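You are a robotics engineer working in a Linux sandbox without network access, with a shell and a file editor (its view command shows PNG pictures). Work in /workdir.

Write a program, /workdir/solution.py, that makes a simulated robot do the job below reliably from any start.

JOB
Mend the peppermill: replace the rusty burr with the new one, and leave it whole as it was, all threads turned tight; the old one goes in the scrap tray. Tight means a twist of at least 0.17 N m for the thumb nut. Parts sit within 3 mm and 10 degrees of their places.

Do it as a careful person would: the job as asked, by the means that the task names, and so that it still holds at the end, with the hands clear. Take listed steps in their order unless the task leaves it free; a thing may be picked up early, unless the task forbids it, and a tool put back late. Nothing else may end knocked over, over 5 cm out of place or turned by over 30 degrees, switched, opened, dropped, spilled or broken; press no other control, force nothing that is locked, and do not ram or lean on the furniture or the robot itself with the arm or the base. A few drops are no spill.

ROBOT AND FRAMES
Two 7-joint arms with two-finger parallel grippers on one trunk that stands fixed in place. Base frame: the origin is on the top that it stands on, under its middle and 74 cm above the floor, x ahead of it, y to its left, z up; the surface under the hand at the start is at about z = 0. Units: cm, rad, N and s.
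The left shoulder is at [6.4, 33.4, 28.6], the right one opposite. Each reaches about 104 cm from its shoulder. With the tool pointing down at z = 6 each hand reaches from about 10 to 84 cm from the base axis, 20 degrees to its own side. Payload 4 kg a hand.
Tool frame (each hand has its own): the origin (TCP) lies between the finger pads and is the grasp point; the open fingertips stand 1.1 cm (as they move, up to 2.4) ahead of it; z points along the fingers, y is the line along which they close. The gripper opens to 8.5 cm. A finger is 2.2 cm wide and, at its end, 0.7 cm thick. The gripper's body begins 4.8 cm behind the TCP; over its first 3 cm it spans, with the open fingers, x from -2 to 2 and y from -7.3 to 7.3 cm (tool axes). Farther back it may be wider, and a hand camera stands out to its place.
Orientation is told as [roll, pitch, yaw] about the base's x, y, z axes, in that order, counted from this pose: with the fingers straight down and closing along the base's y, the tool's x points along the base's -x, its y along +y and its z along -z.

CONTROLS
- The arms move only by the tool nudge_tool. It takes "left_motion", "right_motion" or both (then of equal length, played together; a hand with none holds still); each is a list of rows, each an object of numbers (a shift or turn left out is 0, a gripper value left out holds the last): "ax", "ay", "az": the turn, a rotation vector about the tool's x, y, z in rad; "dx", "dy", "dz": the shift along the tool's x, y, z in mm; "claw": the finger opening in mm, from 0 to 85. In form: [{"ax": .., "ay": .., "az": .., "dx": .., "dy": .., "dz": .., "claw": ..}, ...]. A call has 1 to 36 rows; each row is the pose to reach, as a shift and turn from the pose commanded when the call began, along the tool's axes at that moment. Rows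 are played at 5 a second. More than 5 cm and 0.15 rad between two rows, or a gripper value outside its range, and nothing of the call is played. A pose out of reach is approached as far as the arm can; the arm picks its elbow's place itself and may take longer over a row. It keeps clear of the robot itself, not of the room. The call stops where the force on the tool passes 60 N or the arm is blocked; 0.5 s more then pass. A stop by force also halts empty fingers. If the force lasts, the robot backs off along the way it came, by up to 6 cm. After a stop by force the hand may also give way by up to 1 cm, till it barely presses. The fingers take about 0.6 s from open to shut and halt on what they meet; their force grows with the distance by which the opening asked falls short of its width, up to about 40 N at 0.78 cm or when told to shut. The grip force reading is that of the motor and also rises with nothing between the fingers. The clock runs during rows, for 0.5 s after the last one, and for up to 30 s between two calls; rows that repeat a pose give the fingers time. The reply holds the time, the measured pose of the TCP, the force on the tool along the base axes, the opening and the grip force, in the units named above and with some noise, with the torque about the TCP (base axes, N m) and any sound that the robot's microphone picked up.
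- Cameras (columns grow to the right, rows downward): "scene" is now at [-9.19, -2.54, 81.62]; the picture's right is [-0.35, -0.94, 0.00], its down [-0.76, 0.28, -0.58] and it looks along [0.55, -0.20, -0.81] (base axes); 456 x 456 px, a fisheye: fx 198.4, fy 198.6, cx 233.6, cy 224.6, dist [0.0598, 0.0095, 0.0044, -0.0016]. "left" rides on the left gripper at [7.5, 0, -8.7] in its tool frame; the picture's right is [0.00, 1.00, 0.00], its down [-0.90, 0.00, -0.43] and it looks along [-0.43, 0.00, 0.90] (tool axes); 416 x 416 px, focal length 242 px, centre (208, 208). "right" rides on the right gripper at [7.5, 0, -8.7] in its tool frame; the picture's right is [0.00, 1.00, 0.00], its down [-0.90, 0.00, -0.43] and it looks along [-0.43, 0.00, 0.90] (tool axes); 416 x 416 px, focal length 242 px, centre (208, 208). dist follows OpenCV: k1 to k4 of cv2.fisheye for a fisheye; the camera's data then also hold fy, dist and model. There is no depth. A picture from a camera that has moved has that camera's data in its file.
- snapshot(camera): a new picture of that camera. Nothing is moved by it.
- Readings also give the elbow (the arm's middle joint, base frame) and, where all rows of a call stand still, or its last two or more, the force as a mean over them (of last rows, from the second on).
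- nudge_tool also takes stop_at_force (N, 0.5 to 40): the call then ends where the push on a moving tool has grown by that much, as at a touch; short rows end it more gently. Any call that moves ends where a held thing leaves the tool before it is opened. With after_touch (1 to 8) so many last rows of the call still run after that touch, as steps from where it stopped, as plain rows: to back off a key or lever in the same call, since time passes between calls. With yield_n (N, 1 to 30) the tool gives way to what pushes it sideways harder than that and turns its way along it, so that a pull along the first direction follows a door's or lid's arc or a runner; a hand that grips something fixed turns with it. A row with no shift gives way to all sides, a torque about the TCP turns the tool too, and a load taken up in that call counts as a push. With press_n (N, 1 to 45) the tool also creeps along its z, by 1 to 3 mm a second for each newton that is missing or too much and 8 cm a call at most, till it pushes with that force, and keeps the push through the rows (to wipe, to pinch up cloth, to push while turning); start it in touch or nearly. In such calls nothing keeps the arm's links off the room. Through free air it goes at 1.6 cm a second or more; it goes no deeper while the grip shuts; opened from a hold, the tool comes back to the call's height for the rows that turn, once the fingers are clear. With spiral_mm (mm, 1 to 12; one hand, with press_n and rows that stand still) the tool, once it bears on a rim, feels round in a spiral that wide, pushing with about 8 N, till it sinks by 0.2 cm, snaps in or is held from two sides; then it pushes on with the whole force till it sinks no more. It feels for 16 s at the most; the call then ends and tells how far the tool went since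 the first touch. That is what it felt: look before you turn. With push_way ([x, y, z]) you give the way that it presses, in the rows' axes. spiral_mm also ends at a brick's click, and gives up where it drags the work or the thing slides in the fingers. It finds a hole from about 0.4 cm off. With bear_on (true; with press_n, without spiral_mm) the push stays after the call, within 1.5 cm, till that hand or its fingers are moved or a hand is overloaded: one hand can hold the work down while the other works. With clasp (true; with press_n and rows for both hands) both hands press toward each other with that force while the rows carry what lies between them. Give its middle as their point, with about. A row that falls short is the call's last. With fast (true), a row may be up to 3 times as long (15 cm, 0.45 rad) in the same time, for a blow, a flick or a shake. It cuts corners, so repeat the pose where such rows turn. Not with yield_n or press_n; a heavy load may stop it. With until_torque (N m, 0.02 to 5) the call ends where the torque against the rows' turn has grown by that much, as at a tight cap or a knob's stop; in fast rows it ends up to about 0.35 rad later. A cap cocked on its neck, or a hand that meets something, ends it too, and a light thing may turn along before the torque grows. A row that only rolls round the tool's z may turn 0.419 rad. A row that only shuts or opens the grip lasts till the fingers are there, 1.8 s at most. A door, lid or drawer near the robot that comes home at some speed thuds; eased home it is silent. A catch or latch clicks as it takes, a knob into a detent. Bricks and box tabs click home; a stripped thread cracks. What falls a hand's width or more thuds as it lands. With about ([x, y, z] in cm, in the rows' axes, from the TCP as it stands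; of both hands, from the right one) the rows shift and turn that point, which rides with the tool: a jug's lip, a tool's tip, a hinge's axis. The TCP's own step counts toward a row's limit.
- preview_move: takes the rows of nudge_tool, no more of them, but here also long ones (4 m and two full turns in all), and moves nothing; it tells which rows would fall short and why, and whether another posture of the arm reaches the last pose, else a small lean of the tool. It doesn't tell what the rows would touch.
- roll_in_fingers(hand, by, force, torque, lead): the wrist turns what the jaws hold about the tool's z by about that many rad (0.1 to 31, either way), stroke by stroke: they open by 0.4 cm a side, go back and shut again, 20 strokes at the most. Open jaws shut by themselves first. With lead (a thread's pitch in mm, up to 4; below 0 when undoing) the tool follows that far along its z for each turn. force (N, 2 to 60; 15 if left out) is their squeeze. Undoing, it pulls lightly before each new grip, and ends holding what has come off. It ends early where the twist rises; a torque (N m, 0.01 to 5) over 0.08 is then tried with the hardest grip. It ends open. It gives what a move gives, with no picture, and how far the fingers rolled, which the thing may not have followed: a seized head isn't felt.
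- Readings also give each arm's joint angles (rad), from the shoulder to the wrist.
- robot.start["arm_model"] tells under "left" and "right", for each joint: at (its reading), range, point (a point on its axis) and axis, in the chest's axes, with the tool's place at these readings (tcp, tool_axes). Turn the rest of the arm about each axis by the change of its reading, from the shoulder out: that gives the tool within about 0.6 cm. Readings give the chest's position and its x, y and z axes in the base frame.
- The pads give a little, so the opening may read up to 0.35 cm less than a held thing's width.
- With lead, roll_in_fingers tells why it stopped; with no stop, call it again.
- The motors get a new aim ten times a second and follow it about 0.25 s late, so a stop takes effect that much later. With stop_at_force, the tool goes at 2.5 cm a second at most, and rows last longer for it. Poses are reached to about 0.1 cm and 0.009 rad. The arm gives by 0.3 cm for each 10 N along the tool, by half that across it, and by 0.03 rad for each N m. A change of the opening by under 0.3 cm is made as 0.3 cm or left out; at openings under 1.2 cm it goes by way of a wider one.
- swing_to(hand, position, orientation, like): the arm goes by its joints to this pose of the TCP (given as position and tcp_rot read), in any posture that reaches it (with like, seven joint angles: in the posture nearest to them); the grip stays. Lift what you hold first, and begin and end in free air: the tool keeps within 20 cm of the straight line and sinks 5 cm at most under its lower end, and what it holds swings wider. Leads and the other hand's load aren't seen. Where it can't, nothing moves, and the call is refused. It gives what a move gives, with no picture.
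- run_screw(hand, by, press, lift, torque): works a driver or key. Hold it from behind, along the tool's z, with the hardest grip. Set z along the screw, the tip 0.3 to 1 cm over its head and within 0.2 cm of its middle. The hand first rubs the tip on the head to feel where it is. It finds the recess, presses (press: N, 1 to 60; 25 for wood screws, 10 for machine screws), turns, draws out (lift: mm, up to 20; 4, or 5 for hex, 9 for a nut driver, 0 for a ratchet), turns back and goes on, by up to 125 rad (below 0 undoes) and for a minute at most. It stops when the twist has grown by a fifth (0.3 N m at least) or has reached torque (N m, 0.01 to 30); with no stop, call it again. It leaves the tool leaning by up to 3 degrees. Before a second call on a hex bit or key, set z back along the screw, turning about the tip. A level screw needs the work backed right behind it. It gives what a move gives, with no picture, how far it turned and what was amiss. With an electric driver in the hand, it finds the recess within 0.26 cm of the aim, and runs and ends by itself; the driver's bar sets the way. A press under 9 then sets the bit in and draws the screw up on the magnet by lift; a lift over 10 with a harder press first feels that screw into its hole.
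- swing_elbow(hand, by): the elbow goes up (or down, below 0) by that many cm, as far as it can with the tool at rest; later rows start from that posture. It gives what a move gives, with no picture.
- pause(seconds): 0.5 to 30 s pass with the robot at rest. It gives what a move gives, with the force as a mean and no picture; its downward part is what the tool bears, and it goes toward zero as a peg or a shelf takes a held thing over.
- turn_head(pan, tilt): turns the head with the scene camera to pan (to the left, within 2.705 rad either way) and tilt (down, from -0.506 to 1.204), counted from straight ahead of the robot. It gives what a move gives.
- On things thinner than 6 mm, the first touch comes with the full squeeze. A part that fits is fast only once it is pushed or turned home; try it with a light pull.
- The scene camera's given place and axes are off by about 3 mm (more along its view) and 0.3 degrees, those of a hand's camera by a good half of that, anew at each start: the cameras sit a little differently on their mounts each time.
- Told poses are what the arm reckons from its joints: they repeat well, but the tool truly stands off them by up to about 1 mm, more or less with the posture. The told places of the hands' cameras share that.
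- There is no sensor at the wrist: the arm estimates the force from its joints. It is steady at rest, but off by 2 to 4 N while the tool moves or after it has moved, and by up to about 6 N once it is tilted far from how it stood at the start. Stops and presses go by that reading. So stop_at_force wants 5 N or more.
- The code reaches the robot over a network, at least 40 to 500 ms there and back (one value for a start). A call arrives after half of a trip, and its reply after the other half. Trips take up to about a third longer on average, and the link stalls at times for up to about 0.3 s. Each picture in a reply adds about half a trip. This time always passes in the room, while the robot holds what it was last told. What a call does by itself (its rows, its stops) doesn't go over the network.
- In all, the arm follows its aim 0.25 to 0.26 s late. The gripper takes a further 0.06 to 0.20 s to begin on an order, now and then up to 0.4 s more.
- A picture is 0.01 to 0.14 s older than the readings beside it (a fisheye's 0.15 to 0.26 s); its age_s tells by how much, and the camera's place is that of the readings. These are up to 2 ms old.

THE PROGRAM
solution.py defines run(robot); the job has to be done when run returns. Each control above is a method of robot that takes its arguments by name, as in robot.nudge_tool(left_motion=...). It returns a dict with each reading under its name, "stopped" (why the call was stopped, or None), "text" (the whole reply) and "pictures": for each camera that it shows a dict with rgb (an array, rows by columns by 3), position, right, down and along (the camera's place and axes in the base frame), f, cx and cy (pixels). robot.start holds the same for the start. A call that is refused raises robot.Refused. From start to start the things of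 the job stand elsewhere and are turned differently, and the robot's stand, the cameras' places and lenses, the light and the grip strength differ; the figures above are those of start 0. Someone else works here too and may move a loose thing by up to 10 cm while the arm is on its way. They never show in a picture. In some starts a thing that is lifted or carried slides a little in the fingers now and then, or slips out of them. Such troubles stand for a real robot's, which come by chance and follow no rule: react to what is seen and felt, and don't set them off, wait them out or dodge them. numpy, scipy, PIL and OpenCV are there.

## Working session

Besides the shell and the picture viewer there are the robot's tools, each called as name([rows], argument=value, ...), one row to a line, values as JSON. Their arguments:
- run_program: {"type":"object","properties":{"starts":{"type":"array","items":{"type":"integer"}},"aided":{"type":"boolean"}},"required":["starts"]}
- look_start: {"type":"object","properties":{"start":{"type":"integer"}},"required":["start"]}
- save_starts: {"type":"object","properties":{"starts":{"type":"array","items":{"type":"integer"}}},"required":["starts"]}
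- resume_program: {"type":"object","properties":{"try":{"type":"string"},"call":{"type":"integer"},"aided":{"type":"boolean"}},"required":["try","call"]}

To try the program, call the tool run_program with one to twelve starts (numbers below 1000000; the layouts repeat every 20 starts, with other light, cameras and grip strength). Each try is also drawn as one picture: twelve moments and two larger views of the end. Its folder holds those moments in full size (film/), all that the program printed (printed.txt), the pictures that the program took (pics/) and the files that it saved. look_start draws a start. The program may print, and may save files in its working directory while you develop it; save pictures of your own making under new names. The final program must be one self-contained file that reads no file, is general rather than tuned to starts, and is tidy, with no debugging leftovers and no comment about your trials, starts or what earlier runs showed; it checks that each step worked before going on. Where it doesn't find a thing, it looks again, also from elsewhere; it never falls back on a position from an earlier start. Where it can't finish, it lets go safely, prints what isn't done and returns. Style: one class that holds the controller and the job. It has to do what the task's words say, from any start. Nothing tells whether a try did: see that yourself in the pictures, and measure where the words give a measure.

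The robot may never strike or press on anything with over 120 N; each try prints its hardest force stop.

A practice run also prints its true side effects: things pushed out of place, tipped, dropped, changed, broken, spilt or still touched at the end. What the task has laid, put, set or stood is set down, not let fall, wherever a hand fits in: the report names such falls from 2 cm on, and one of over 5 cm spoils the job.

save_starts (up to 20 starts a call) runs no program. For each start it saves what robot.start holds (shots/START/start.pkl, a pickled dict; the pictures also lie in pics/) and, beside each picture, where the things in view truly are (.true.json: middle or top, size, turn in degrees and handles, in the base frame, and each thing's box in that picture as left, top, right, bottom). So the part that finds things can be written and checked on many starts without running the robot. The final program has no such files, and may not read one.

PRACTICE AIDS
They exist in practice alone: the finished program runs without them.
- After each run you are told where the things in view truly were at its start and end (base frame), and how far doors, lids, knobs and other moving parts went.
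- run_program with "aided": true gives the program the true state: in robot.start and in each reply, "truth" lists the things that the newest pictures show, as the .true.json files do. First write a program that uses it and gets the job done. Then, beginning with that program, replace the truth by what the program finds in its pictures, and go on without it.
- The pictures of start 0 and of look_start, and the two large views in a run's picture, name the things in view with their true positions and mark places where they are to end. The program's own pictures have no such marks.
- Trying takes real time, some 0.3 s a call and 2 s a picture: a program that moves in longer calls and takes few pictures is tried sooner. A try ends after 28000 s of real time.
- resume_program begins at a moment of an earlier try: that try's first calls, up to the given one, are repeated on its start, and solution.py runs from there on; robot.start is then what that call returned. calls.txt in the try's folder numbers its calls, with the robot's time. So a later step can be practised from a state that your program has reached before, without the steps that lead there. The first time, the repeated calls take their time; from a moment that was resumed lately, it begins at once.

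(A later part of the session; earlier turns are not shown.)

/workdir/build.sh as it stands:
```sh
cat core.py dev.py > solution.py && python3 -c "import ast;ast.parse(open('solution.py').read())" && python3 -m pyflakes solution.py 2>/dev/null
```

```bash
cd /workdir; sed -n 780,1221p core.py
```

```text
    def grip_pose(self, hand, name, where, yaw):
        part = PARTS[name]
        offset = self.axes([0, 0, 0, 0, part['tilt']]).T @ [part['back'], 0, -part['grip']]
        return self.tool_pose(hand, where, yaw, part['tilt'], offset)

    def goal(self, hand, poses, claw, load, ignore=(), cost=0.0, room=0.8):
        """A goal of the planner, if the hand has room at each of its poses: as a list of one, else empty."""
        track = np.linspace(poses[0], poses[-1], 6)
        if self.overreach(hand, track).max() > 0:
            return []
        gap = self.clearance(track, claw, load, ignore).min()
        return [(poses, cost + self.strain(hand, track).max() + 2.5 * max(0, 3.5 - gap))] if gap > room else []

    def grip_goals(self, hand, name, room):
        part, where = PARTS[name], self.things[name]
        mounted = self.on_mill(name)
        ignore = [name] + [n for n in self.things if mounted and (n == 'mill' or n in PARTS and self.on_mill(n))]
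        goals = []
        for turn in np.arange(0, math.tau, math.pi if name == 'crank' else math.pi / 8):
            grip = self.grip_pose(hand, name, where, where[3] - turn)
            top = max(where[2] + part['height'], SHAFT_TOP if mounted else 0)
            hover = self.raised(grip, top + (5.5 if part['tilt'] else 6.5) - grip[2])
            cost = 0.0
            if name == 'nut' and mounted:
                cost = abs(grip[3] - self.bearing(hand, grip) - math.pi)
            goals += self.goal(hand, [hover, grip], part['claw'], None, ignore, cost, room)
        return goals

    def put_goals(self, hand, load, target, room):
        """The ways to put a held part on the mill, in the tray or on a free spot of the table."""
        name = load['name']
        part, goals = PARTS[name], []
        yaws = np.arange(0, math.tau, math.pi / 8)
        if target == 'mill':
            seat = np.array([*self.things['mill'][:2], part['seat']])
            ignore = ['mill'] + [n for n in PARTS if n in self.things and self.on_mill(n)]
            home = self.things['mill'][3] - load['turn']
            for turn in [0] if name == 'crank' else yaws:
                pose = self.tool_pose(hand, seat, home + turn, part['tilt'], load['offset'])
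                cost = 20.0 * (turn > 0 and name in ('barrel', 'cover'))
                if name == 'nut':
                    cost = 2 * abs(pose[3] - self.bearing(hand, pose) - math.pi - 1)
                hover = self.raised(pose, SHAFT_TOP + 2.5 - part['seat'])
                goals += self.goal(hand, [hover, pose], part['claw'], load, ignore, cost, room)
        elif target == 'tray':
            tray = self.things['tray']
            for yaw, short in itertools.product(yaws, (0, 1.5)):
                where = [tray[0] - short * math.cos(yaw), tray[1] - short * math.sin(yaw), 0.4]
                pose = self.tool_pose(hand, where, yaw, part['tilt'], load['offset'])
                goals += self.goal(hand, [self.raised(pose, 5), pose], part['claw'], load, ['tray'], 2 * short, room)
        else:
            for spot, cost in self.free_spots(hand, name):
                options = []
                for yaw in yaws[::2]:
                    knob = spot + KNOB_REACH * np.array([math.cos(yaw + load['turn']), math.sin(yaw + load['turn'])])
                    if name != 'crank' or self.room_at(knob) > 2.5 + room:
                        pose = self.tool_pose(hand, [*spot, 0], yaw, part['tilt'], load['offset'])
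                        options += self.goal(hand, [self.raised(pose, 4), pose], part['claw'] + 0.6, load, [], cost, room)
                goals += sorted(options, key=lambda goal: goal[1] + abs(goal[0][0][3] - self.yaw[hand]) / 0.9)[:2]
        return goals

    def room_at(self, points, skip=None):
        """How much bare table lies round points."""
        room = self.on_map(1, np.atleast_2d(points))
        known = [solid for name in self.things if name != skip and not (self.held and name == self.held['name'])
                 for solid in self.solids(name)]
        for solid in STAND + self.blocked + known:
            if solid.bottom < 10:
                room = np.minimum(room, self.beside(solid, np.atleast_2d(points)))
        return room

    def free_spots(self, hand, name):
        """Spots on the bare table, near the mill and out of the way of the burr and the tray, with their costs."""
        points = self.ground[::3, ::3, :2].reshape(-1, 2)
        room = self.room_at(points, name) - PARTS[name]['radius']
        from_mill = np.linalg.norm(points - self.things['mill'][:2], axis=1)
        from_shoulder, from_other_arm = (np.linalg.norm(points - SHOULDER[:2] * [1, side], axis=1) for side in (SIDE[hand], -SIDE[hand]))
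        cost = from_mill / 8 + 1.2 * np.maximum(5.5 - room, 0) + 0.4 * np.maximum(9 - self.on_map(0, points), 0)
        cost += 0.4 * np.maximum(np.abs(from_shoulder - 50) - 14, 0) + 0.3 * np.maximum(from_mill - 28, 0)
        cost += 0.4 * np.maximum(20 - from_other_arm, 0)
        for other in ('new burr', 'tray'):
            keep_off = 21 if name == 'barrel' else 14
            cost += 0.5 * np.maximum(keep_off - np.linalg.norm(points - self.things[other][:2], axis=1), 0)
        cost[(room < 2.2) | (from_shoulder < 27) | (from_shoulder > 70)] = np.inf
        spots = []
        while len(spots) < 30 and np.isfinite(cost.min()):
            best = cost.argmin()
            spots.append((points[best], cost[best]))
            cost[np.linalg.norm(points - points[best], axis=1) < 3.5] = np.inf
        return spots

    def load_of(self, name, pose):
        """How a part lies in a hand that grips it at a pose."""
        where = self.things[name]
        return dict(name=name, offset=self.axes(pose).T @ (where[:3] - pose[:3]), turn=where[3] - pose[3])

    def lifted(self, name, grip):
        return self.raised(grip, SHAFT_TOP + 2.5 - self.things[name][2] if self.on_mill(name) else 4)

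    def plan_fetch(self, name, target):
        """Chooses a hand and a grip that serve both for taking a part and for putting it down."""
        for room, hand in itertools.product((0.7, -0.5), sorted(SIDE, key=lambda h: h != self.hand)):
            goals = self.grip_goals(hand, name, room)
            if goals and hand != self.hand:
                self.park(self.hand)
                self.hand = hand
                if hand not in self.lens_shift:
                    self.calibrate(list(self.circle(self.things['mill'])))
                    goals = self.grip_goals(hand, name, room)
            for _ in range(3):
                found = self.find_way(hand, goals, WIDE)
                if not found:
                    break
                way, (_, grip) = found
                load = self.load_of(name, grip)
                lead = [*way, grip, self.lifted(name, grip)]
                if self.find_way(hand, self.put_goals(hand, load, target, room + 0.5), PARTS[name]['width'], load, lead):
                    return way, grip
                goals = [goal for goal in goals if goal[0][1] is not grip]
        return None

    # ---------------------------------------------------------------- taking and putting

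    def feel_down(self, to, force=6.0, step=0.45):
        """Sinks gently till the hand touches something or its TCP is at this height; gives the height reached."""
        pose = self.pose(self.hand)
        self.move(self.hand, self.raised(pose, to - pose[2]), step=step, stop_at_force=force)
        return self.state[self.hand + '_position'][2]

    def rise(self, by, step=3.0, **options):
        return self.move(self.hand, self.raised(self.pose(self.hand), by), step=step, **options)

    def holding(self):
        """Whether the fingers still have the part; notes where it is, or was last."""
        if self.held:
            name, (place, frame) = self.held['name'], self.measured(self.hand)
            self.things[name] = np.array([*(place + frame @ self.held['offset']), self.yaw[self.hand] + self.held['turn']])
            if abs(self.state[self.hand + '_gripper_width'] - PARTS[name]['width']) > 0.6:
                self.log('LOST', name)
                self.held = None
        return self.held is not None

    def take(self, name, target):
        """Grips a part where it is and lifts it; tells whether it is in the hand."""
        part = PARTS[name]
        plan = self.plan_fetch(name, target)
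        if not plan:
            raise RuntimeError(f'neither hand finds a way to move the {name}')
        hand, (way, grip) = self.hand, plan
        if self.claw[hand] < WIDE - 0.1:
            self.set_claw(hand, WIDE)
        if not self.follow(hand, way):
            return False
        self.lift_elbow(hand)
        expected = self.things[name].copy()
        if not self.spot(name):
            return False
        mounted = self.on_mill(name)
        grip = self.grip_pose(hand, name, self.things[name], grip[3] + (name == 'crank') * (self.things[name] - expected)[3])
        above = SHAFT_TOP + 3.5 if part['tilt'] and mounted else self.things[name][2] + part['height'] + 3.2
        self.move(hand, self.raised(grip, above - grip[2]), step=1.5, claw=part['claw'])
        if part['tilt']:
            self.feel_down(grip[2] + 0.4, force=9)
            floor = self.feel_down(grip[2] - 0.6, force=5, step=0.12)
            arrived = abs(floor + 0.2 - grip[2]) < 0.45
            self.rise(floor + 0.2 - self.pose(hand)[2])
        else:
            arrived = self.feel_down(grip[2], force=9) < grip[2] + 0.25
        if arrived:
            if name == 'nut' and mounted:
                self.unscrew()
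            else:
                # The fingers reach past the cover; they must not close on the barrel under it.
                self.set_claw(hand, part['width'] - 0.4 if name == 'cover' and mounted else 0)
            self.held = self.load_of(name, np.array([*self.measured(hand)[0], *self.pose(hand)[3:]]))
            self.held['offset'][1] = 0
            if name == 'nut':
                self.held['offset'][2] = part['grip']
        if not self.holding():
            self.set_claw(hand, part['claw'] + 0.8)
            self.rise(above + 3 - self.pose(hand)[2])
            return False
        c, s = math.cos(grip[3]), math.sin(grip[3])
        self.check_load(self.look(hand), [[0.8 * c, 0.8 * s, 0, 0], [-0.3 * s, 0.3 * c, 0, 0]])
        self.rise(SHAFT_TOP + 2.5 - self.things[name][2] if mounted else 4, step=1.0)
        if self.claw[hand]:
            self.set_claw(hand, 0)
        return self.holding()

    def check_load(self, view, freedoms, least=0.0):
        """Notes how the held part truly lies in the fingers, if it is off along these freedoms by the least that counts."""
        name = self.held['name']
        pose, score = self.refine([view], LOOKS[name], self.things[name], freedoms)
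        shift = (pose - self.things[name])[:3]
        self.log('  load', name, np.round(self.aim[self.hand][1].T @ shift, 2), round(score, 2))
        if score > 0.25 and np.linalg.norm(shift) > least:
            self.held['offset'] += self.aim[self.hand][1].T @ shift
            self.holding()

    def bring(self, target):
        """Carries the held part to hang over its target; tells whether it hangs there."""
        for room in (0.8, 0.8, 0.8, -0.3, -0.3):
            goals = self.put_goals(self.hand, self.held, target, room)
            found = self.find_way(self.hand, goals, self.state[self.hand + '_gripper_width'], self.held)
            if not found:
                continue
            arrived = self.follow(self.hand, found[0])
            if not self.holding():
                return False
            if arrived:
                self.lift_elbow(self.hand)
                view = self.look(self.hand)
                if self.held:
                    self.check_load(view, [[0, 0, 0.8, 0]], least=0.2)
                    if target == 'table' or self.track(target, view):
                        return True
                    self.look_about(target)
                if not self.holding():
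                    return False
        return False

    def release(self):
        """Lets go of the part where it stands, and backs off upward."""
        name, self.held = self.held['name'], None
        part = PARTS[name]
        self.set_claw(self.hand, part['claw'])
        top = max(self.things[name][2] + part['height'], SHAFT_TOP if self.on_mill(name) else 0)
        self.rise(top + 3.5 - self.pose(self.hand)[2], step=1.5)
        self.rise(3, claw=WIDE)

    def set_down(self, target):
        """Stands the held part on the table or in the tray; tells whether it is seen there."""
        name = self.held['name']
        for _ in range(3):
            if not self.bring(target):
                return False
            start = self.pose(self.hand)[2]
            rest = start - self.things[name][2] + (TRAY_FLOOR if target == 'tray' else 0)
            self.rise(rest + 2.5 - start)
            height = self.feel_down(rest - 1.0, step=0.3)
            if not self.holding():
                return False
            if height < rest + 0.8:
                self.release()
                return self.spot(name)
            self.blocked.append(Solid(*self.things[name][:2], 3, 0, self.things[name][2]))
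            self.rise(start - height)
        return False

    def mount(self):
        """Threads the held part onto the shaft and lets it go on its seat; tells whether it is seen on the mill."""
        name, hand = self.held['name'], self.hand
        if not self.bring('mill'):
            return False
        mill, pose = self.things['mill'], self.pose(hand)
        seat = np.array([*mill[:2], PARTS[name]['seat']])
        swing = math.remainder(mill[3] - self.things[name][3], math.tau) if name == 'crank' else 0
        pose = self.tool_pose(hand, seat, pose[3] + swing, pose[4], self.held['offset'])
        rest = pose[2] + (PITCH * THREAD / math.tau if name == 'nut' else 0)
        self.move(hand, self.raised(pose, SHAFT_TOP + 1.0 - seat[2]), step=1.0)
        for attempt in range(4):
            if attempt:
                way = self.aim[hand][1].T @ [0, 0, -1]
                self.call('nudge_tool', **{hand + '_motion': [{}] * 2}, press_n=6, spiral_mm=4, push_way=way.tolist())
                self.resync(hand)
            short = self.feel_down(rest - 0.7, force=5) - rest
            self.log('MOUNT', name, round(short, 2))
            if not self.holding():
                return False
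            if short < 0.3 and (name != 'nut' or self.catch_thread()):
                break
        else:
            # A part that hangs on the shaft is safe to let go, and the picture tells whether it is home.
            if name == 'nut' or short > 0.9:
                self.rise(SHAFT_TOP + 2.5 - self.things[name][2], step=1.0)
                return False
        if name == 'nut':
            self.tight = self.tighten()
        self.release()
        return self.spot(name)

    def roll(self, to, **options):
        """Rolls the upright hand to a yaw, on the mill's axis and as high as the thumb nut is on its thread."""
        nut, (place, frame) = PARTS['nut'], self.aim[self.hand]
        height = nut['seat'] + nut['grip'] + PITCH * (THREAD - self.engaged) / math.tau
        end = np.array([*self.things['mill'][:2], height, to, 0])
        change = np.append(10 * (end[:3] - place) @ frame, self.pose(self.hand)[3] - to)
        rows = [dict(zip(('dx', 'dy', 'dz', 'az'), map(float, row)))
                for row in np.linspace(np.zeros(4), change, 2 + int(abs(change[3]) / 0.4))[1:]]
        reply = self.call('nudge_tool', **{self.hand + '_motion': rows}, **options)
        self.aim[self.hand], self.yaw[self.hand] = (end[:3], self.axes(end)), to
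        if reply['stopped'] or options:
            self.resync(self.hand)

    def regrip(self, twist, grip):
        """Grips the thumb nut anew, with the wrist twisted so far from its middle; tells whether the fingers met it."""
        width = PARTS['nut']['width']
        self.set_claw(self.hand, width + 1.1)
        self.roll(self.bearing(self.hand, self.pose(self.hand)) + math.pi + twist)
        return self.set_claw(self.hand, grip) > (grip + width) / 2 - 0.05

    def feel_axis(self, way):
        """Grips the thumb nut from two sides, so that it draws the hand onto its axis and the turning won't drag the mill."""
        for twist in (way * math.pi / 4, -way * math.pi / 4):
            if self.regrip(twist, 0):
                place, frame = self.measured(self.hand)
                across = np.array([*frame[:2, 1], 0, 0])
                self.note('mill', self.things['mill'] + across * (across[:2] @ (place[:2] - self.things['mill'][:2])))

    def stroke(self, way, length, grip):
        """Turns the thumb nut with a fresh grip: off if way is 1, on if it is -1. Tells whether the fingers met it."""
        length = min(length, STROKE)
        if not self.regrip(-way * length / 2, grip):
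            return False
        self.engaged -= way * length
        self.roll(self.yaw[self.hand] + way * length, press_n=4)
        return True

    def comes_free(self):
        """Tries the gripped thumb nut with a light pull, and sets it back if it holds."""
        rest = self.pose(self.hand)
        if self.rise(0.9, step=0.15, stop_at_force=7):
            return True
        self.move(self.hand, rest)
        return False

    def unscrew(self):
        """Turns the thumb nut off until a light pull lifts it."""
        self.tight = False
        self.feel_axis(1)
        for _ in range(18):
            if self.engaged > -0.3:
                if not self.stroke(1, STROKE, 0):
                    return
                continue
            self.set_claw(self.hand, 0)
            if self.comes_free():
                return
            self.engaged = 0.0
        raise RuntimeError('the thumb nut does not come off')

    def catch_thread(self):
        """Turns the held thumb nut a little way on; tells whether its thread has caught."""
        start = self.pose(self.hand)
        turned = start + [0, 0, -PITCH * FIRST_TURN / math.tau, -FIRST_TURN, 0]
        turned[:3] += (self.axes(start) - self.axes(turned)) @ self.held['offset']
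        self.move(self.hand, turned)
        if self.comes_free():
            self.move(self.hand, self.raised(start, 0.9))
            self.feel_down(start[2] - 0.6, force=5)
            return False
        self.engaged = FIRST_TURN
        return True

    def tighten(self):
        """Runs the thumb nut down lightly, then turns it tight and tries it once more."""
        nut = PARTS['nut']
        self.feel_axis(-1)
        while self.engaged < THREAD - 2.5:
            if not self.stroke(-1, THREAD - 1.5 - self.engaged, nut['width'] - 0.4):
                return False
        self.engaged, tight = THREAD, 0
        self.set_claw(self.hand, nut['width'] + 1.1)
        self.roll(self.bearing(self.hand, self.pose(self.hand)) + math.pi + 1.2)
        for _ in range(7):
            reply = self.call('roll_in_fingers', hand=self.hand, by=1.0 if tight else 10.0, force=20.0,
                              lead=10 * PITCH, torque=0.33)
            self.resync(self.hand)
            why = reply['stopped'] or ''
            tight = tight + 1 if 'torque asked' in why else 0
            if tight == 2 or 'nothing' in why:
                break
        return tight == 2

    # ---------------------------------------------------------------- the job

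    def placed_right(self, name, target):
        """Whether a part was last seen as it should be: on the table, in the tray or seated on the mill."""
        if name not in self.things or self.held and self.held['name'] == name:
            return False
        where = self.things[name]
        if target != 'mill':
            return not self.on_mill(name) and self.in_tray(where) == (target == 'tray')
        askew = name == 'crank' and abs(math.remainder(where[3] - self.things['mill'][3], math.tau)) > 0.12
        return self.on_mill(name) and where[2] < PARTS[name]['seat'] + 0.1 and not askew and (name != 'nut' or self.tight)

    def transfer(self, name, target):
        """Brings a part to the table, the tray or the mill, and finds it again whenever it gets away."""
        self.log('TRANSFER', name, target)
        for _ in range(8):
            if self.placed_right(name, target):
                break
            if self.take(name, target) and (self.mount() if target == 'mill' else self.set_down(target)):
                continue
            if self.held and self.set_down('table'):
                continue
            if self.held:
                raise RuntimeError(f'there is no way to put the {name} down')
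            self.search(name)
        if not self.placed_right(name, target):
            raise RuntimeError(f'the {name} does not get to the {target}')

    def work_off(self):
        while self.steps:
            self.transfer(*self.steps[0])
            self.steps.pop(0)

    def mend(self):
        self.find_things()
        self.find_room()
        self.work_off()
        if not (self.spot('crank') and self.placed_right('crank', 'mill')):
            self.steps = [('nut', 'table'), ('crank', 'mill'), ('nut', 'mill')]
            self.work_off()

    def let_go(self):
        """Sets down what is still in the hand, and takes the hand away."""
        if self.holding():
            self.set_down('table')
        if self.holding():
            self.mount()
        if self.holding():
            self.feel_down(PARTS[self.held['name']]['grip'] - 1)
        if self.holding():
            self.release()
        if self.hand:
            self.set_claw(self.hand, WIDE)
            self.park(self.hand)

    def run(self):
        for work in (self.mend, self.let_go):
            try:
                work()
            except (RuntimeError, self.robot.Refused) as trouble:
                print(f'Stopped: {trouble}.')
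        if self.steps:
            print('Not done:', ', '.join(f'{name} to the {target}' for name, target in self.steps))
        else:
            print('The mill has its new burr and is tight again; the rusty burr is in the scrap tray.')

    def log(self, *words):
        pass
```

```bash
cd /workdir; cat dev.py; cat ex4.py; cat rp.py; cat lg.sh ev.sh dl.sh ed.py
```

```text
import json, time, traceback
TRUE = {'nut': 'thumb nut', 'crank': 'mill crank', 'cover': 'domed cover', 'barrel': 'mill barrel', 'old burr': 'rusty burr',
        'new burr': 'new burr', 'mill': 'pepper mill base', 'tray': 'scrap tray'}


class Dev(MillMender):
    def __init__(self, robot):
        self.record = []
        self.file = open('log.txt', 'w')
        self.known = {}
        self.tag = 'start'
        if 'left_position' not in robot.start:
            robot.start = dict(robot.pause(seconds=0.5), pictures={})
        self.truth(robot.start)
        super().__init__(robot)

    def truth(self, reply):
        T = reply.get('truth') or []
        T = T if isinstance(T, list) else T.get('things', [])
        self.now = T
        for t in T:
            o = self.known.get(t['name'])
            mine = getattr(self, 'busy', None)
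            if o and hasattr(self, 'state') and t['name'] in TRUE.values() and t['name'] != TRUE.get(mine) and np.linalg.norm(np.subtract(o['centre'], t['centre'])) > 0.8:
                self.log('SHIFTED', t['name'], o['centre'], '->', t['centre'], o['yaw'], t['yaw'], 'tilt', t.get('tilt'))
            if o and t['name'] in ('pepper mill base',) and hasattr(self, 'state'):
                last = getattr(self, 'mill_was', o)
                if np.linalg.norm(np.subtract(last['centre'], t['centre'])) > 0.15 or abs(math.remainder(last['yaw'] - t['yaw'], 360)) > 2.5:
                    self.log('DRAGGED', last['centre'], last['yaw'], '->', t['centre'], t['yaw'])
                    last = t
                self.mill_was = last
            self.known[t['name']] = t

    def log(self, *words):
        print('%6.1f' % self.state['t'], *words, file=self.file, flush=True)

    def call(self, control, **a):
        rep = super().call(control, **a)
        self.truth(rep)
        h = a.get('hand') or ('left' if 'left_motion' in a else 'right' if 'right_motion' in a else self.hand or 'right')
        if control != 'turn_head':
            extra = [ln for ln in rep['text'].split('\n') if not ln.startswith(('left_', 'right_', 't:', 'chest', 'head pan', 'stopped')) and 'joints allow' not in ln]
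            o = {k: v for k, v in a.items() if not k.endswith('motion') and k != 'hand'}
            self.log('  .', control[:5], h[0], o or '', rep[h + '_position'], rep[h + '_tcp_rot'], 'F', rep[h + '_ft_force'], 'w', rep[h + '_gripper_width'],
                     'q', np.round(rep[h + '_joint angles'], 1).tolist(), 'e', np.round(rep[h + '_elbow']).tolist(), (rep['stopped'] or '').replace('stopped in row','').replace('the force on the tool changed by as much as was asked','TOUCH').split('; the comm')[0][:110], *[e[:150] for e in extra], self.inhand())
        return rep

    def look(self, camera):
        self.holding()
        rep = self.robot.snapshot(camera=camera)
        self.truth(rep)
        return self.digest(camera, rep['pictures'][camera])

    def digest(self, camera, picture):
        h = camera if camera in SIDE else 'right'
        self.log('PIC', len(self.record), self.tag)
        self.record.append(dict(camera=camera, tag=self.tag, picture=picture, truth=self.now, t=self.state['t'], held=self.held and dict(self.held), hand=self.hand,
                                tcp=self.measured(h), width=self.state[h + '_gripper_width'], things={k: np.array(v) for k, v in self.things.items()},
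                                lens=dict(self.lens_shift), state={k: v for k, v in self.state.items() if k not in ('pictures', 'truth')}))
        return super().digest(camera, picture)

    def true(self, name):
        t = self.known.get(TRUE[name])
        if name == 'mill' and not t:
            t = self.known.get('mill crank')
            if not t:
                return None
            yaw = math.radians(t['yaw'])
            return np.array([t['centre'][0] - 3.72 * math.cos(yaw), t['centre'][1] - 3.72 * math.sin(yaw), 0, yaw])
        if name == 'tray' and not t:
            t = self.known.get('mill scrap')
            return t and np.array([*t['top'][:2], 0, math.radians(t['yaw'])])
        if not t:
            return None
        yaw = math.radians(t['yaw'])
        p = np.array([*t['centre'][:2], t['foot_top_z'][0], yaw])
        if name == 'crank':
            r = 3.72 + 0.032 * t['tilt']
            p[:2] -= r * np.array([math.cos(yaw), math.sin(yaw)])
            p[2] += 0.14 * t['tilt']
        return p

    def error(self, name):
        t = self.true(name)
        if t is None or name not in self.things:
            return np.round(self.things.get(name, 0), 2)
        e = self.things[name] - t
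        e[3] = math.degrees(math.remainder(e[3], math.pi / 2 if name == 'tray' else math.tau)) * (name in ('crank', 'mill', 'tray'))
        return '%s err %s tilt %s' % (np.round(self.things[name], 2), np.round(e, 2), self.known.get(TRUE[name], {}).get('tilt'))

    def save(self):
        import pickle
        pickle.dump(self.record, open('rec.pkl', 'wb'))

    def inhand(self):
        if not getattr(self, 'held', None):
            return ''
        t = [t for t in self.now if t['name'] == TRUE[self.held['name']]]
        if not t:
            return '[?]'
        p, R = self.measured(self.hand)
        return '[in hand %s tilt %s]' % (np.round(R.T @ (self.true(self.held['name'])[:3] - p) - self.held['offset'], 2).tolist(), t[0]['tilt'])

    def find_things(self):
        super().find_things()
        for n in ('mill', 'tray', 'new burr'):
            self.log('FOUND', n, self.error(n))

    def calibrate(self, views):
        super().calibrate(views)

    def circle(self, place):
        if self.tag == 'start':
            self.tag = 'mill'
        return super().circle(place)

    def spot(self, name):
        self.tag = 'spot ' + name
        ok = super().spot(name)
        self.log('SPOT', name, ok, self.error(name), '| mill', self.error('mill') if self.on_mill(name) else '')
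        return ok

    def search(self, name):
        self.tag = 'search ' + name
        self.log('SEARCH', name)
        self.events.append('search ' + name)
        super().search(name)
        self.log('SEARCHED', name, self.error(name))

    def bring(self, target):
        self.tag = 'over %s %s' % (target, self.held['name'])
        ok = super().bring(target)
        self.log('OVER', target, ok, self.inhand(), self.error(target) if target != 'table' else '')
        return ok

    def restore(self, run, t):
        import pickle
        recs = [r for r in pickle.load(open('/workdir/runs/%s/rec.pkl' % run, 'rb')) if r['t'] <= t + 0.3]
        state = self.state
        for r in recs:
            self.state, self.lens_shift, self.hand = r['state'], dict(r['lens']), r['hand']
            self.things, self.held = {k: v.copy() for k, v in r['things'].items()}, r['held'] and dict(r['held'])
            MillMender.digest(self, r['camera'], r['picture'])
            self.truth(r)
        self.record, self.state, self.maps = recs, state, None

    def transfer(self, name, target):
        self.busy = name
        super().transfer(name, target)

    events = []


def run(robot):
    np.set_printoptions(suppress=True, linewidth=200)
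    m = Dev(robot)
    t0 = time.time()
    try:
        m.run()
    except Exception:
        print(traceback.format_exc()[-900:])
    finally:
        m.save()
        print('real', round(time.time() - t0), 'cpu', round(time.process_time()), m.events)


def run(robot):
    np.set_printoptions(suppress=True, linewidth=200)
    m = Dev(robot)
    y = robot.start['left_position'][2] < robot.start['right_position'][2]
    import glob, pickle
    for source in SOURCES:
        recs = pickle.load(open('/workdir/runs/%s/rec.pkl' % source, 'rb'))
        if any(np.allclose(r['state']['left_position'], m.state['left_position'], atol=0.05) and np.allclose(r['state']['right_position'], m.state['right_position'], atol=0.05) and abs(r['t'] - m.state['t']) < 1.5 for r in recs):
            break
    m.restore(source, m.state['t'])
    rng = np.random.default_rng(int(source[-3:]))
    try:
        for name in ('nut', 'new burr', 'cover', 'crank', 'barrel'):
            m.busy = name
            if not (m.take(name, 'table') and m.bring('table')):
                print('no', name); continue
            h = m.hand
            p = m.pose(h)
            ok = False
            for tilt in (-1.0, -0.8):
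                goals = [[p[0], p[1], p[2] + rng.uniform(3, 8), m.bearing(h, p) + math.pi + k, tilt] for k in (0, 0.5, -0.5, 1, -1, 1.5, -1.5)]
                if m.go_to(h, goals):
                    break
            m.held = None
            m.set_claw(h, WIDE)
            m.call('pause', seconds=2)
            m.truth(robot.snapshot(camera='scene'))
            m.go_to(h, [[p[0], p[1], 25, m.yaw[h], 0]])
            m.look(h)
            t = m.known[TRUE[name]]
            m.things[name] = np.array([*t['centre'][:2], 0, 0])
            m.tag = 'far ' + name
            list(m.circle(t['centre']))
            t = m.known[TRUE[name]]
            m.things[name] = np.array([*t['centre'][:2], 0, 0])
            m.tag = 'near ' + name
            over = np.array([*t['centre'][:2], 12, 0, 0])
            for yaw in m.bearing(h, over) + np.arange(math.pi / 4, math.tau, math.pi / 2):
                if m.go_to(h, [over + [0, 0, 0, yaw, 0]]):
                    m.look(h)
            print(name, np.round(p[:2]), m.known[TRUE[name]])
    except Exception:
        print(traceback.format_exc()[-900:])
    m.save()
SOURCES = ['028_start412', '028_start400', '028_start413', '028_start405']
"""replay helpers for new-style records"""
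from ds import *
import time
np.set_printoptions(suppress=True,linewidth=200)
def at(r,m=None):
    m=m or make(); m.chart=lambda *a:None
    m.state=r['state']; m.lens_shift=dict(r['lens']); m.things={k:v.copy() for k,v in r['things'].items()}; m.held=r['held'] and dict(r['held']); m.hand=r['hand']
    for h in SIDE: m.resync(h)
    return m,m.digest(r['camera'],r['picture'])
def overlay(m,v,items,centre,half=60,zoom=4):
    c=m.project(v,centre)[0].astype(int); x0,y0=np.clip(c-half,0,416-2*half)
    im=cv2.resize(v['rgb'][y0:y0+2*half,x0:x0+2*half],None,fx=zoom,fy=zoom,interpolation=cv2.INTER_CUBIC)
    for lumps,pose,col in items:
        e=m.probes(v,lumps,pose)[0]
        for p in m.project(v,m.placed(e,pose))[0]:
            cv2.circle(im,tuple(np.round((p-[x0,y0]+0.5)*zoom-0.5).astype(int).tolist()),1,col,-1)
    return im
def full(run,upto=None):
    """state and map as at a record"""
    recs=load(run); m=make(); m.log=lambda *a:None
    for r in recs[:upto]:
        m.state=r['state']; m.lens_shift=dict(r['lens']); m.things={k:v.copy() for k,v in r['things'].items()}; m.held=r['held'] and dict(r['held']); m.hand=r['hand']
        for h in SIDE: m.resync(h)
        v=m.digest(r['camera'],r['picture'])
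    m.maps=None
    return m,v,recs
# usage: lg.sh run  -> the events of a run
grep -v '^ *[0-9.]*   \. \|PIC\|   fit ' runs/$1/log.txt | cut -c1-${2:-170}
# usage: ev.sh run t0 t1
awk -v a=${2:-0} -v b=${3:-9999} '$1>=a && $1<=b' runs/$1/log.txt | grep -v '^ *[0-9.]*   \. \|PIC\|   fit \|mounted?\|  load' | sed -e 's/  */ /g' -e 's/| mill.*//' | cut -c1-${4:-140}
# usage: dl.sh run t0 t1 -> the calls between two times
awk -v a=$2 -v b=$3 '$1>=a && $1<=b' runs/$1/log.txt | sed -e 's/ q \[[^]]*\] e \[[^]]*\]//' -e 's/  */ /g' | cut -c1-${4:-200}
class Ed:
    def __init__(s,f): s.f=f; s.s=open(f).read()
    def rep(s,a,b):
        assert s.s.count(a)==1,(s.s.count(a),a); s.s=s.s.replace(a,b)
    def cut(s,a,b,new):
        i=s.s.index(a); j=s.s.index(b,i) if b else len(s.s); s.s=s.s[:i]+new+s.s[j:]
    def save(s): open(s.f,'w').write(s.s)
```

```bash
cd /workdir; sh build.sh; ls runs | tail -8
```

```text
028_start417
028_start419
029_start304
030_start309
031_start309
032_start309
033_start309
034_start412
```

run_program(starts=[307,317,318,309,304,427], aided=true)

```text
start 307: the program ran to its end; ended at 728 s after 330 calls; force stops 0; side effects: none; picture: runs/035_start307/film.png
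truly, at the start (base frame, cm): new burr middle [12.7, -7.5, 1.4], turned 166.0 degrees; mill barrel middle [14.0, 5.0, 12.0], turned -90.0 degrees; domed cover middle [14.0, 5.0, 16.9], turned -90.0 degrees; mill crank middle [14.0, 1.3, 20.4], turned -90.0 degrees; thumb nut middle [14.0, 5.0, 20.8], turned -90.0 degrees; mill scrap top [5.6, -18.4, 0.4], turned 85.0 degrees; leaflet middle [39.1, -21.0, 13.3], turned 90.0 degrees; leaflet middle [35.6, 31.0, 13.3], turned -101.0 degrees
truly, at the end (base frame, cm): new burr middle [14.0, 5.0, 10.1], turned -158.0 degrees; mill barrel middle [14.0, 4.9, 12.0], turned -90.0 degrees; domed cover middle [14.0, 5.0, 16.9], turned -89.0 degrees; mill crank middle [14.0, 1.3, 20.3], turned -90.0 degrees; thumb nut middle [14.0, 5.0, 20.8], turned -126.0 degrees; rusty burr middle [6.3, -18.2, 1.8], turned -156.0 degrees; mill scrap top [5.6, -18.4, 0.4], turned 85.0 degrees; leaflet middle [35.6, 31.0, 13.3], turned -101.0 degrees; leaflet middle [39.1, -21.0, 13.3], turned 90.0 degrees
truly, parts that move: white pizza box right side turns from 90 (shut) to 0 (open) degrees: 0 at the start, 0 to 0 on the way, 0 at the end; white pizza box right front ear turns from 90 (shut) to 0 (open) degrees: -0 at the start, -0 to -0 on the way, -0 at the end; white pizza box right back ear turns from 90 (shut) to 0 (open) degrees: 0 at the start, 0 to 0 on the way, 0 at the end; white pizza box front wall turns from 90 (shut) to 0 (open) degrees: -0 at the start, -0 to -0 on the way, -0 at the end; white pizza box wall top turns from 90 (shut) to 0 (open) degrees: -0 at the start, -0 to -0 on the way, -0 at the end; white pizza box inner wall turns from 90 (shut) to 0 (open) degrees: 0 at the start, 0 to 0 on the way, 0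 at the end
The mill has its new burr and is tight again; the rusty burr is in the scrap tray.
real 1068 cpu 21 []

start 317: the program ran to its end; ended at 578 s after 320 calls; force stops 0; side effects: none; picture: runs/035_start317/film.png
truly, at the start (base frame, cm): new burr middle [2.8, 10.2, 1.4], turned -61.0 degrees; mill barrel middle [14.0, 5.0, 12.0], turned -90.0 degrees; domed cover middle [14.0, 5.0, 16.9], turned -90.0 degrees; mill crank middle [14.0, 1.3, 20.4], turned -90.0 degrees; thumb nut middle [14.0, 5.0, 20.8], turned -90.0 degrees; mill scrap top [10.4, -13.0, 0.4], turned -175.0 degrees; leaflet middle [39.1, -21.0, 13.3], turned 90.0 degrees; pepper mill base middle [14.0, 5.0, 10.3], turned -90.0 degrees; white pizza box right lid wing middle [60.4, -5.8, 0.2], turned to 0.0 degrees (shut 90.0, open 0.0); white pizza box right back ear middle [59.5, 6.1, 0.2], turned to 0.0 degrees (shut 90.0, open 0.0); leaflet middle [41.2, 36.4, 13.3], turned -94.0 degrees; scrap tray middle [10.4, -13.0, 1.1], turned -175.0 degrees
truly, at the end (base frame, cm): new burr middle [13.9, 5.1, 10.1], turned -43.0 degrees; mill barrel middle [14.0, 5.1, 12.0], turned -87.0 degrees; domed cover middle [13.9, 5.1, 16.9], turned -90.0 degrees; mill crank middle [13.9, 1.4, 20.3], turned -91.0 degrees; thumb nut middle [14.0, 5.1, 20.8], turned -104.0 degrees; rusty burr middle [10.0, -13.3, 1.8], turned -134.0 degrees; mill scrap top [10.4, -13.0, 0.4], turned -175.0 degrees; leaflet middle [41.2, 36.4, 13.3], turned -94.0 degrees; leaflet middle [39.1, -21.0, 13.3], turned 90.0 degrees
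truly, parts that move: white pizza box right lid wing turns from 90 (shut) to 0 (open) degrees: 0 at the start, 0 to 0 on the way, 0 at the end; white pizza box right back ear turns from 90 (shut) to 0 (open) degrees: 0 at the start, 0 to 0 on the way, 0 at the end; white pizza box right front ear turns from 90 (shut) to 0 (open) degrees: -0 at the start, -0 to -0 on the way, -0 at the end; white pizza box right side turns from 90 (shut) to 0 (open) degrees: 0 at the start, 0 to 0 on the way, 0 at the end; white pizza box front wall turns from 90 (shut) to 0 (open) degrees: -0 at the start, -0 to -0 on the way, -0 at the end; white pizza box wall top turns from 90 (shut) to 0 (open) degrees: -0 at the start, -0 to -0 on the way, -0 at the end; white pizza box inner wall turns from 90 (shut) to 0 (open) degrees: 0 at the start, 0 to 0 on the way, 0 at the end; white pizza box back wall turns from 90 (shut) to 0 (open) degrees: -0 at the start, -0 to -0 on the way, -0 at the end
The mill has its new burr and is tight again; the rusty burr is in the scrap tray.
real 1015 cpu 22 []

start 318: the program ran to its end; ended at 859 s after 527 calls; force stops 0; side effects: none; picture: runs/035_start318/film.png
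truly, at the start (base frame, cm): new burr middle [2.5, -21.7, 1.4], turned -130.0 degrees; mill barrel middle [14.0, 5.0, 12.0], turned -90.0 degrees; domed cover middle [14.0, 5.0, 16.9], turned -90.0 degrees; mill crank middle [14.0, 1.3, 20.4], turned -90.0 degrees; thumb nut middle [14.0, 5.0, 20.8], turned -90.0 degrees; mill scrap top [19.8, -9.6, 0.4], turned -50.0 degrees; leaflet middle [39.1, -21.0, 13.3], turned 90.0 degrees; leaflet middle [37.2, 25.5, 13.3], turned -74.0 degrees; meat pide middle [57.5, -30.5, 2.1], turned 92.0 degrees; white pizza box right lid wing middle [60.4, -5.8, 0.2], turned to 0.0 degrees (shut 90.0, open 0.0); spinach pide middle [65.0, -30.5, 2.1], turned 88.0 degrees; scrap tray middle [19.8, -9.6, 1.1], turned -50.0 degrees
truly, at the end (base frame, cm): new burr middle [13.9, 5.0, 10.1], turned -112.0 degrees; mill barrel middle [13.9, 4.9, 12.0], turned -92.0 degrees; domed cover middle [13.9, 5.0, 16.9], turned -89.0 degrees; mill crank middle [13.9, 1.3, 20.3], turned -91.0 degrees; thumb nut middle [13.9, 5.0, 20.8], turned -81.0 degrees; rusty burr middle [19.4, -9.6, 1.8], turned -180.0 degrees; mill scrap top [19.8, -9.6, 0.4], turned -50.0 degrees; leaflet middle [37.2, 25.5, 13.3], turned -74.0 degrees; leaflet middle [39.1, -21.0, 13.3], turned 90.0 degrees
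truly, parts that move: white pizza box right lid wing turns from 90 (shut) to 0 (open) degrees: 0 at the start, 0 to 0 on the way, 0 at the end; white pizza box right back ear turns from 90 (shut) to 0 (open) degrees: 0 at the start, 0 to 0 on the way, 0 at the end; white pizza box front wall turns from 90 (shut) to 0 (open) degrees: -0 at the start, -0 to -0 on the way, -0 at the end; white pizza box wall top turns from 90 (shut) to 0 (open) degrees: -0 at the start, -0 to -0 on the way, -0 at the end; white pizza box inner wall turns from 90 (shut) to 0 (open) degrees: 0 at the start, 0 to 0 on the way, 0 at the end; white pizza box right front ear turns from 90 (shut) to 0 (open) degrees: -0 at the start, -0 to -0 on the way, -0 at the end; white pizza box right side turns from 90 (shut) to 0 (open) degrees: 0 at the start, 0 to 0 on the way, 0 at the end
The mill has its new burr and is tight again; the rusty burr is in the scrap tray.
real 1362 cpu 25 ['search cover']

start 309: the program ran to its end; ended at 597 s after 321 calls; force stops 0; side effects: none; picture: runs/035_start309/film.png
truly, at the start (base frame, cm): new burr middle [22.3, 42.7, 1.4], turned -37.0 degrees; mill barrel middle [55.0, 36.0, 12.0], turned -180.0 degrees; domed cover middle [55.0, 36.0, 16.9], turned -180.0 degrees; mill crank middle [51.3, 36.0, 20.4], turned -180.0 degrees; thumb nut middle [55.0, 36.0, 20.8], turned -180.0 degrees; mill scrap top [31.4, 37.9, 0.4], turned -178.0 degrees; leaflet middle [29.0, 10.9, 13.3], turned 0.0 degrees; white pizza box right lid wing middle [44.2, -10.4, 0.2], turned to 0.0 degrees (shut 90.0, open 0.0); scrap tray middle [31.4, 37.9, 1.1], turned -178.0 degrees; white pizza box right back ear middle [56.2, -9.4, 0.2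], turned to 0.0 degrees (shut 90.0, open 0.0); pepper mill base middle [55.0, 36.0, 10.3], turned -180.0 degrees; white pizza box lid middle [44.6, -21.0, 0.2], turned to 0.0 degrees (shut 90.0, open 0.0)
truly, at the end (base frame, cm): mill barrel middle [55.1, 35.7, 12.0], turned 178.0 degrees; domed cover middle [55.0, 35.7, 16.9], turned -179.0 degrees; mill crank middle [51.3, 35.8, 20.3], turned 178.0 degrees; thumb nut middle [55.0, 35.8, 20.8], turned -157.0 degrees; rusty burr middle [31.6, 37.9, 1.8], turned 136.0 degrees; mill scrap top [31.4, 37.9, 0.4], turned -178.0 degrees; scrap tray middle [31.4, 37.9, 1.1], turned -178.0 degrees
truly, parts that move: white pizza box right lid wing turns from 90 (shut) to 0 (open) degrees: 0 at the start, 0 to 0 on the way, 0 at the end; white pizza box right back ear turns from 90 (shut) to 0 (open) degrees: 0 at the start, 0 to 0 on the way, 0 at the end; white pizza box lid turns from 90 (shut) to 0 (open) degrees: 0 at the start, 0 to 0 on the way, 0 at the end; white pizza box back wall turns from 90 (shut) to 0 (open) degrees: -0 at the start, -0 to -0 on the way, -0 at the end; white pizza box lid flap turns from 90 (shut) to 0 (open) degrees: 0 at the start, 0 to 0 on the way, 0 at the end; white pizza box left lid wing turns from 90 (shut) to 0 (open) degrees: 0 at the start, 0 to 0 on the way, 0 at the end; white pizza box right side turns from 90 (shut) to 0 (open) degrees: 0 at the start, 0 to 0 on the way, 0 at the end; white pizza box left back ear turns from 90 (shut) to 0 (open) degrees: 0 at the start, 0 to 0 on the way, 0 at the end
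The mill has its new burr and is tight again; the rusty burr is in the scrap tray.
real 1000 cpu 22 []

start 304: the program ran to its end; ended at 611 s after 337 calls; force stops 0; side effects: none; picture: runs/035_start304/film.png
truly, at the start (base frame, cm): new burr middle [58.7, -32.1, 1.4], turned -97.0 degrees; mill barrel middle [50.0, -21.0, 12.0], turned 0.0 degrees; domed cover middle [50.0, -21.0, 16.9], turned 0.0 degrees; mill crank middle [53.7, -21.0, 20.4], turned 0.0 degrees; thumb nut middle [50.0, -21.0, 20.8], turned 0.0 degrees; mill scrap top [79.6, -32.6, 0.4], turned 55.0 degrees; leaflet middle [29.4, 4.5, 13.3], turned -13.0 degrees
truly, at the end (base frame, cm): mill barrel middle [50.1, -21.1, 12.0], turned 2.0 degrees; domed cover middle [50.0, -21.1, 16.9], turned 1.0 degrees; mill crank middle [53.7, -21.1, 20.3], turned -1.0 degrees; mill scrap top [79.6, -32.7, 0.4], turned 55.0 degrees; white pizza box left front ear middle [24.6, 47.5, 0.2], turned to -0.0 degrees (shut 90.0, open 0.0); white pizza box left side middle [36.8, 47.6, 0.2], turned to 0.0 degrees (shut 90.0, open 0.0); white pizza box front wall middle [24.8, 36.0, 0.2], turned to -0.0 degrees (shut 90.0, open 0.0); white pizza box middle [36.8, 36.0, 0.2], turned -90.0 degrees; white pizza box wall top middle [22.0, 36.0, 0.2], turned to -0.0 degrees (shut 90.0, open 0.0); white pizza box inner wall middle [19.3, 36.0, 0.2], turned to 0.0 degrees (shut 90.0, open 0.0); white pizza box left back ear middle [48.9, 47.5, 0.2], turned to 0.0 degrees (shut 90.0, open 0.0)
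truly, parts that move: white pizza box right back ear turns from 90 (shut) to 0 (open) degrees: 0 at the start, 0 to 0 on the way, 0 at the end; white pizza box right side turns from 90 (shut) to 0 (open) degrees: 0 at the start, 0 to 0 on the way, 0 at the end; white pizza box right lid wing turns from 90 (shut) to 0 (open) degrees: 0 at the start, 0 to 0 on the way, 0 at the end; white pizza box right front ear turns from 90 (shut) to 0 (open) degrees: -0 at the start, -0 to -0 on the way, -0 at the end; white pizza box back wall turns from 90 (shut) to 0 (open) degrees: -0 at the start, -0 to -0 on the way, -0 at the end; white pizza box lid turns from 90 (shut) to 0 (open) degrees: 0 at the start, 0 to 0 on the way, 0 at the end; white pizza box left back ear turns from 90 (shut) to 0 (open) degrees: 0 at the start, 0 to 0 on the way, 0 at the end; white pizza box left lid wing turns from 90 (shut) to 0 (open) degrees: 0 at the start, 0 to 0 on the way, 0 at the end
The mill has its new burr and is tight again; the rusty burr is in the scrap tray.
real 1009 cpu 22 ['search new burr']

start 427: the program ran to its end; ended at 690 s after 407 calls; force stops 0; side effects: none; picture: runs/035_start427/film.png
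truly, at the start (base frame, cm): new burr middle [12.7, -7.5, 1.4], turned 166.0 degrees; mill barrel middle [14.0, 5.0, 12.0], turned -90.0 degrees; domed cover middle [14.0, 5.0, 16.9], turned -90.0 degrees; mill crank middle [14.0, 1.3, 20.4], turned -90.0 degrees; thumb nut middle [14.0, 5.0, 20.8], turned -90.0 degrees; mill scrap top [5.6, -18.4, 0.4], turned 85.0 degrees; leaflet middle [39.1, -21.0, 13.3], turned 90.0 degrees; leaflet middle [35.6, 31.0, 13.3], turned -101.0 degrees; white pizza box right side middle [59.4, 18.2, 0.2], turned to 0.0 degrees (shut 90.0, open 0.0); white pizza box right back ear middle [59.5, 6.1, 0.2], turned to 0.0 degrees (shut 90.0, open 0.0); meat pide middle [57.5, -30.5, 2.1], turned 92.0 degrees; white pizza box right front ear middle [59.4, 30.4, 0.2], turned to -0.0 degrees (shut 90.0, open 0.0); white pizza box right lid wing middle [60.4, -5.8, 0.2], turned to 0.0 degrees (shut 90.0, open 0.0); spinach pide middle [65.0, -30.5, 2.1], turned 88.0 degrees; baking board middle [65.0, -30.5, 0.6], turned 90.0 degrees; pepper mill base middle [14.0, 5.0, 10.3], turned -90.0 degrees
truly, at the end (base frame, cm): new burr middle [14.0, 4.9, 10.1], turned -157.0 degrees; mill barrel middle [14.0, 4.9, 12.0], turned -90.0 degrees; domed cover middle [14.0, 5.0, 16.9], turned -90.0 degrees; mill crank middle [13.9, 1.3, 20.3], turned -92.0 degrees; thumb nut middle [14.0, 5.0, 20.8], turned -83.0 degrees; rusty burr middle [6.3, -18.2, 1.8], turned 180.0 degrees; mill scrap top [5.6, -18.4, 0.4], turned 85.0 degrees; leaflet middle [35.6, 31.0, 13.3], turned -101.0 degrees; leaflet middle [39.1, -21.0, 13.3], turned 90.0 degrees
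truly, parts that move: white pizza box right side turns from 90 (shut) to 0 (open) degrees: 0 at the start, 0 to 0 on the way, 0 at the end; white pizza box right back ear turns from 90 (shut) to 0 (open) degrees: 0 at the start, 0 to 0 on the way, 0 at the end; white pizza box right front ear turns from 90 (shut) to 0 (open) degrees: -0 at the start, -0 to -0 on the way, -0 at the end; white pizza box right lid wing turns from 90 (shut) to 0 (open) degrees: 0 at the start, 0 to 0 on the way, 0 at the end; white pizza box front wall turns from 90 (shut) to 0 (open) degrees: -0 at the start, -0 to -0 on the way, -0 at the end; white pizza box wall top turns from 90 (shut) to 0 (open) degrees: -0 at the start, -0 to -0 on the way, -0 at the end; white pizza box inner wall turns from 90 (shut) to 0 (open) degrees: 0 at the start, 0 to 0 on the way, 0 at the end
The mill has its new burr and is tight again; the rusty burr is in the scrap tray.
real 1130 cpu 21 []
```

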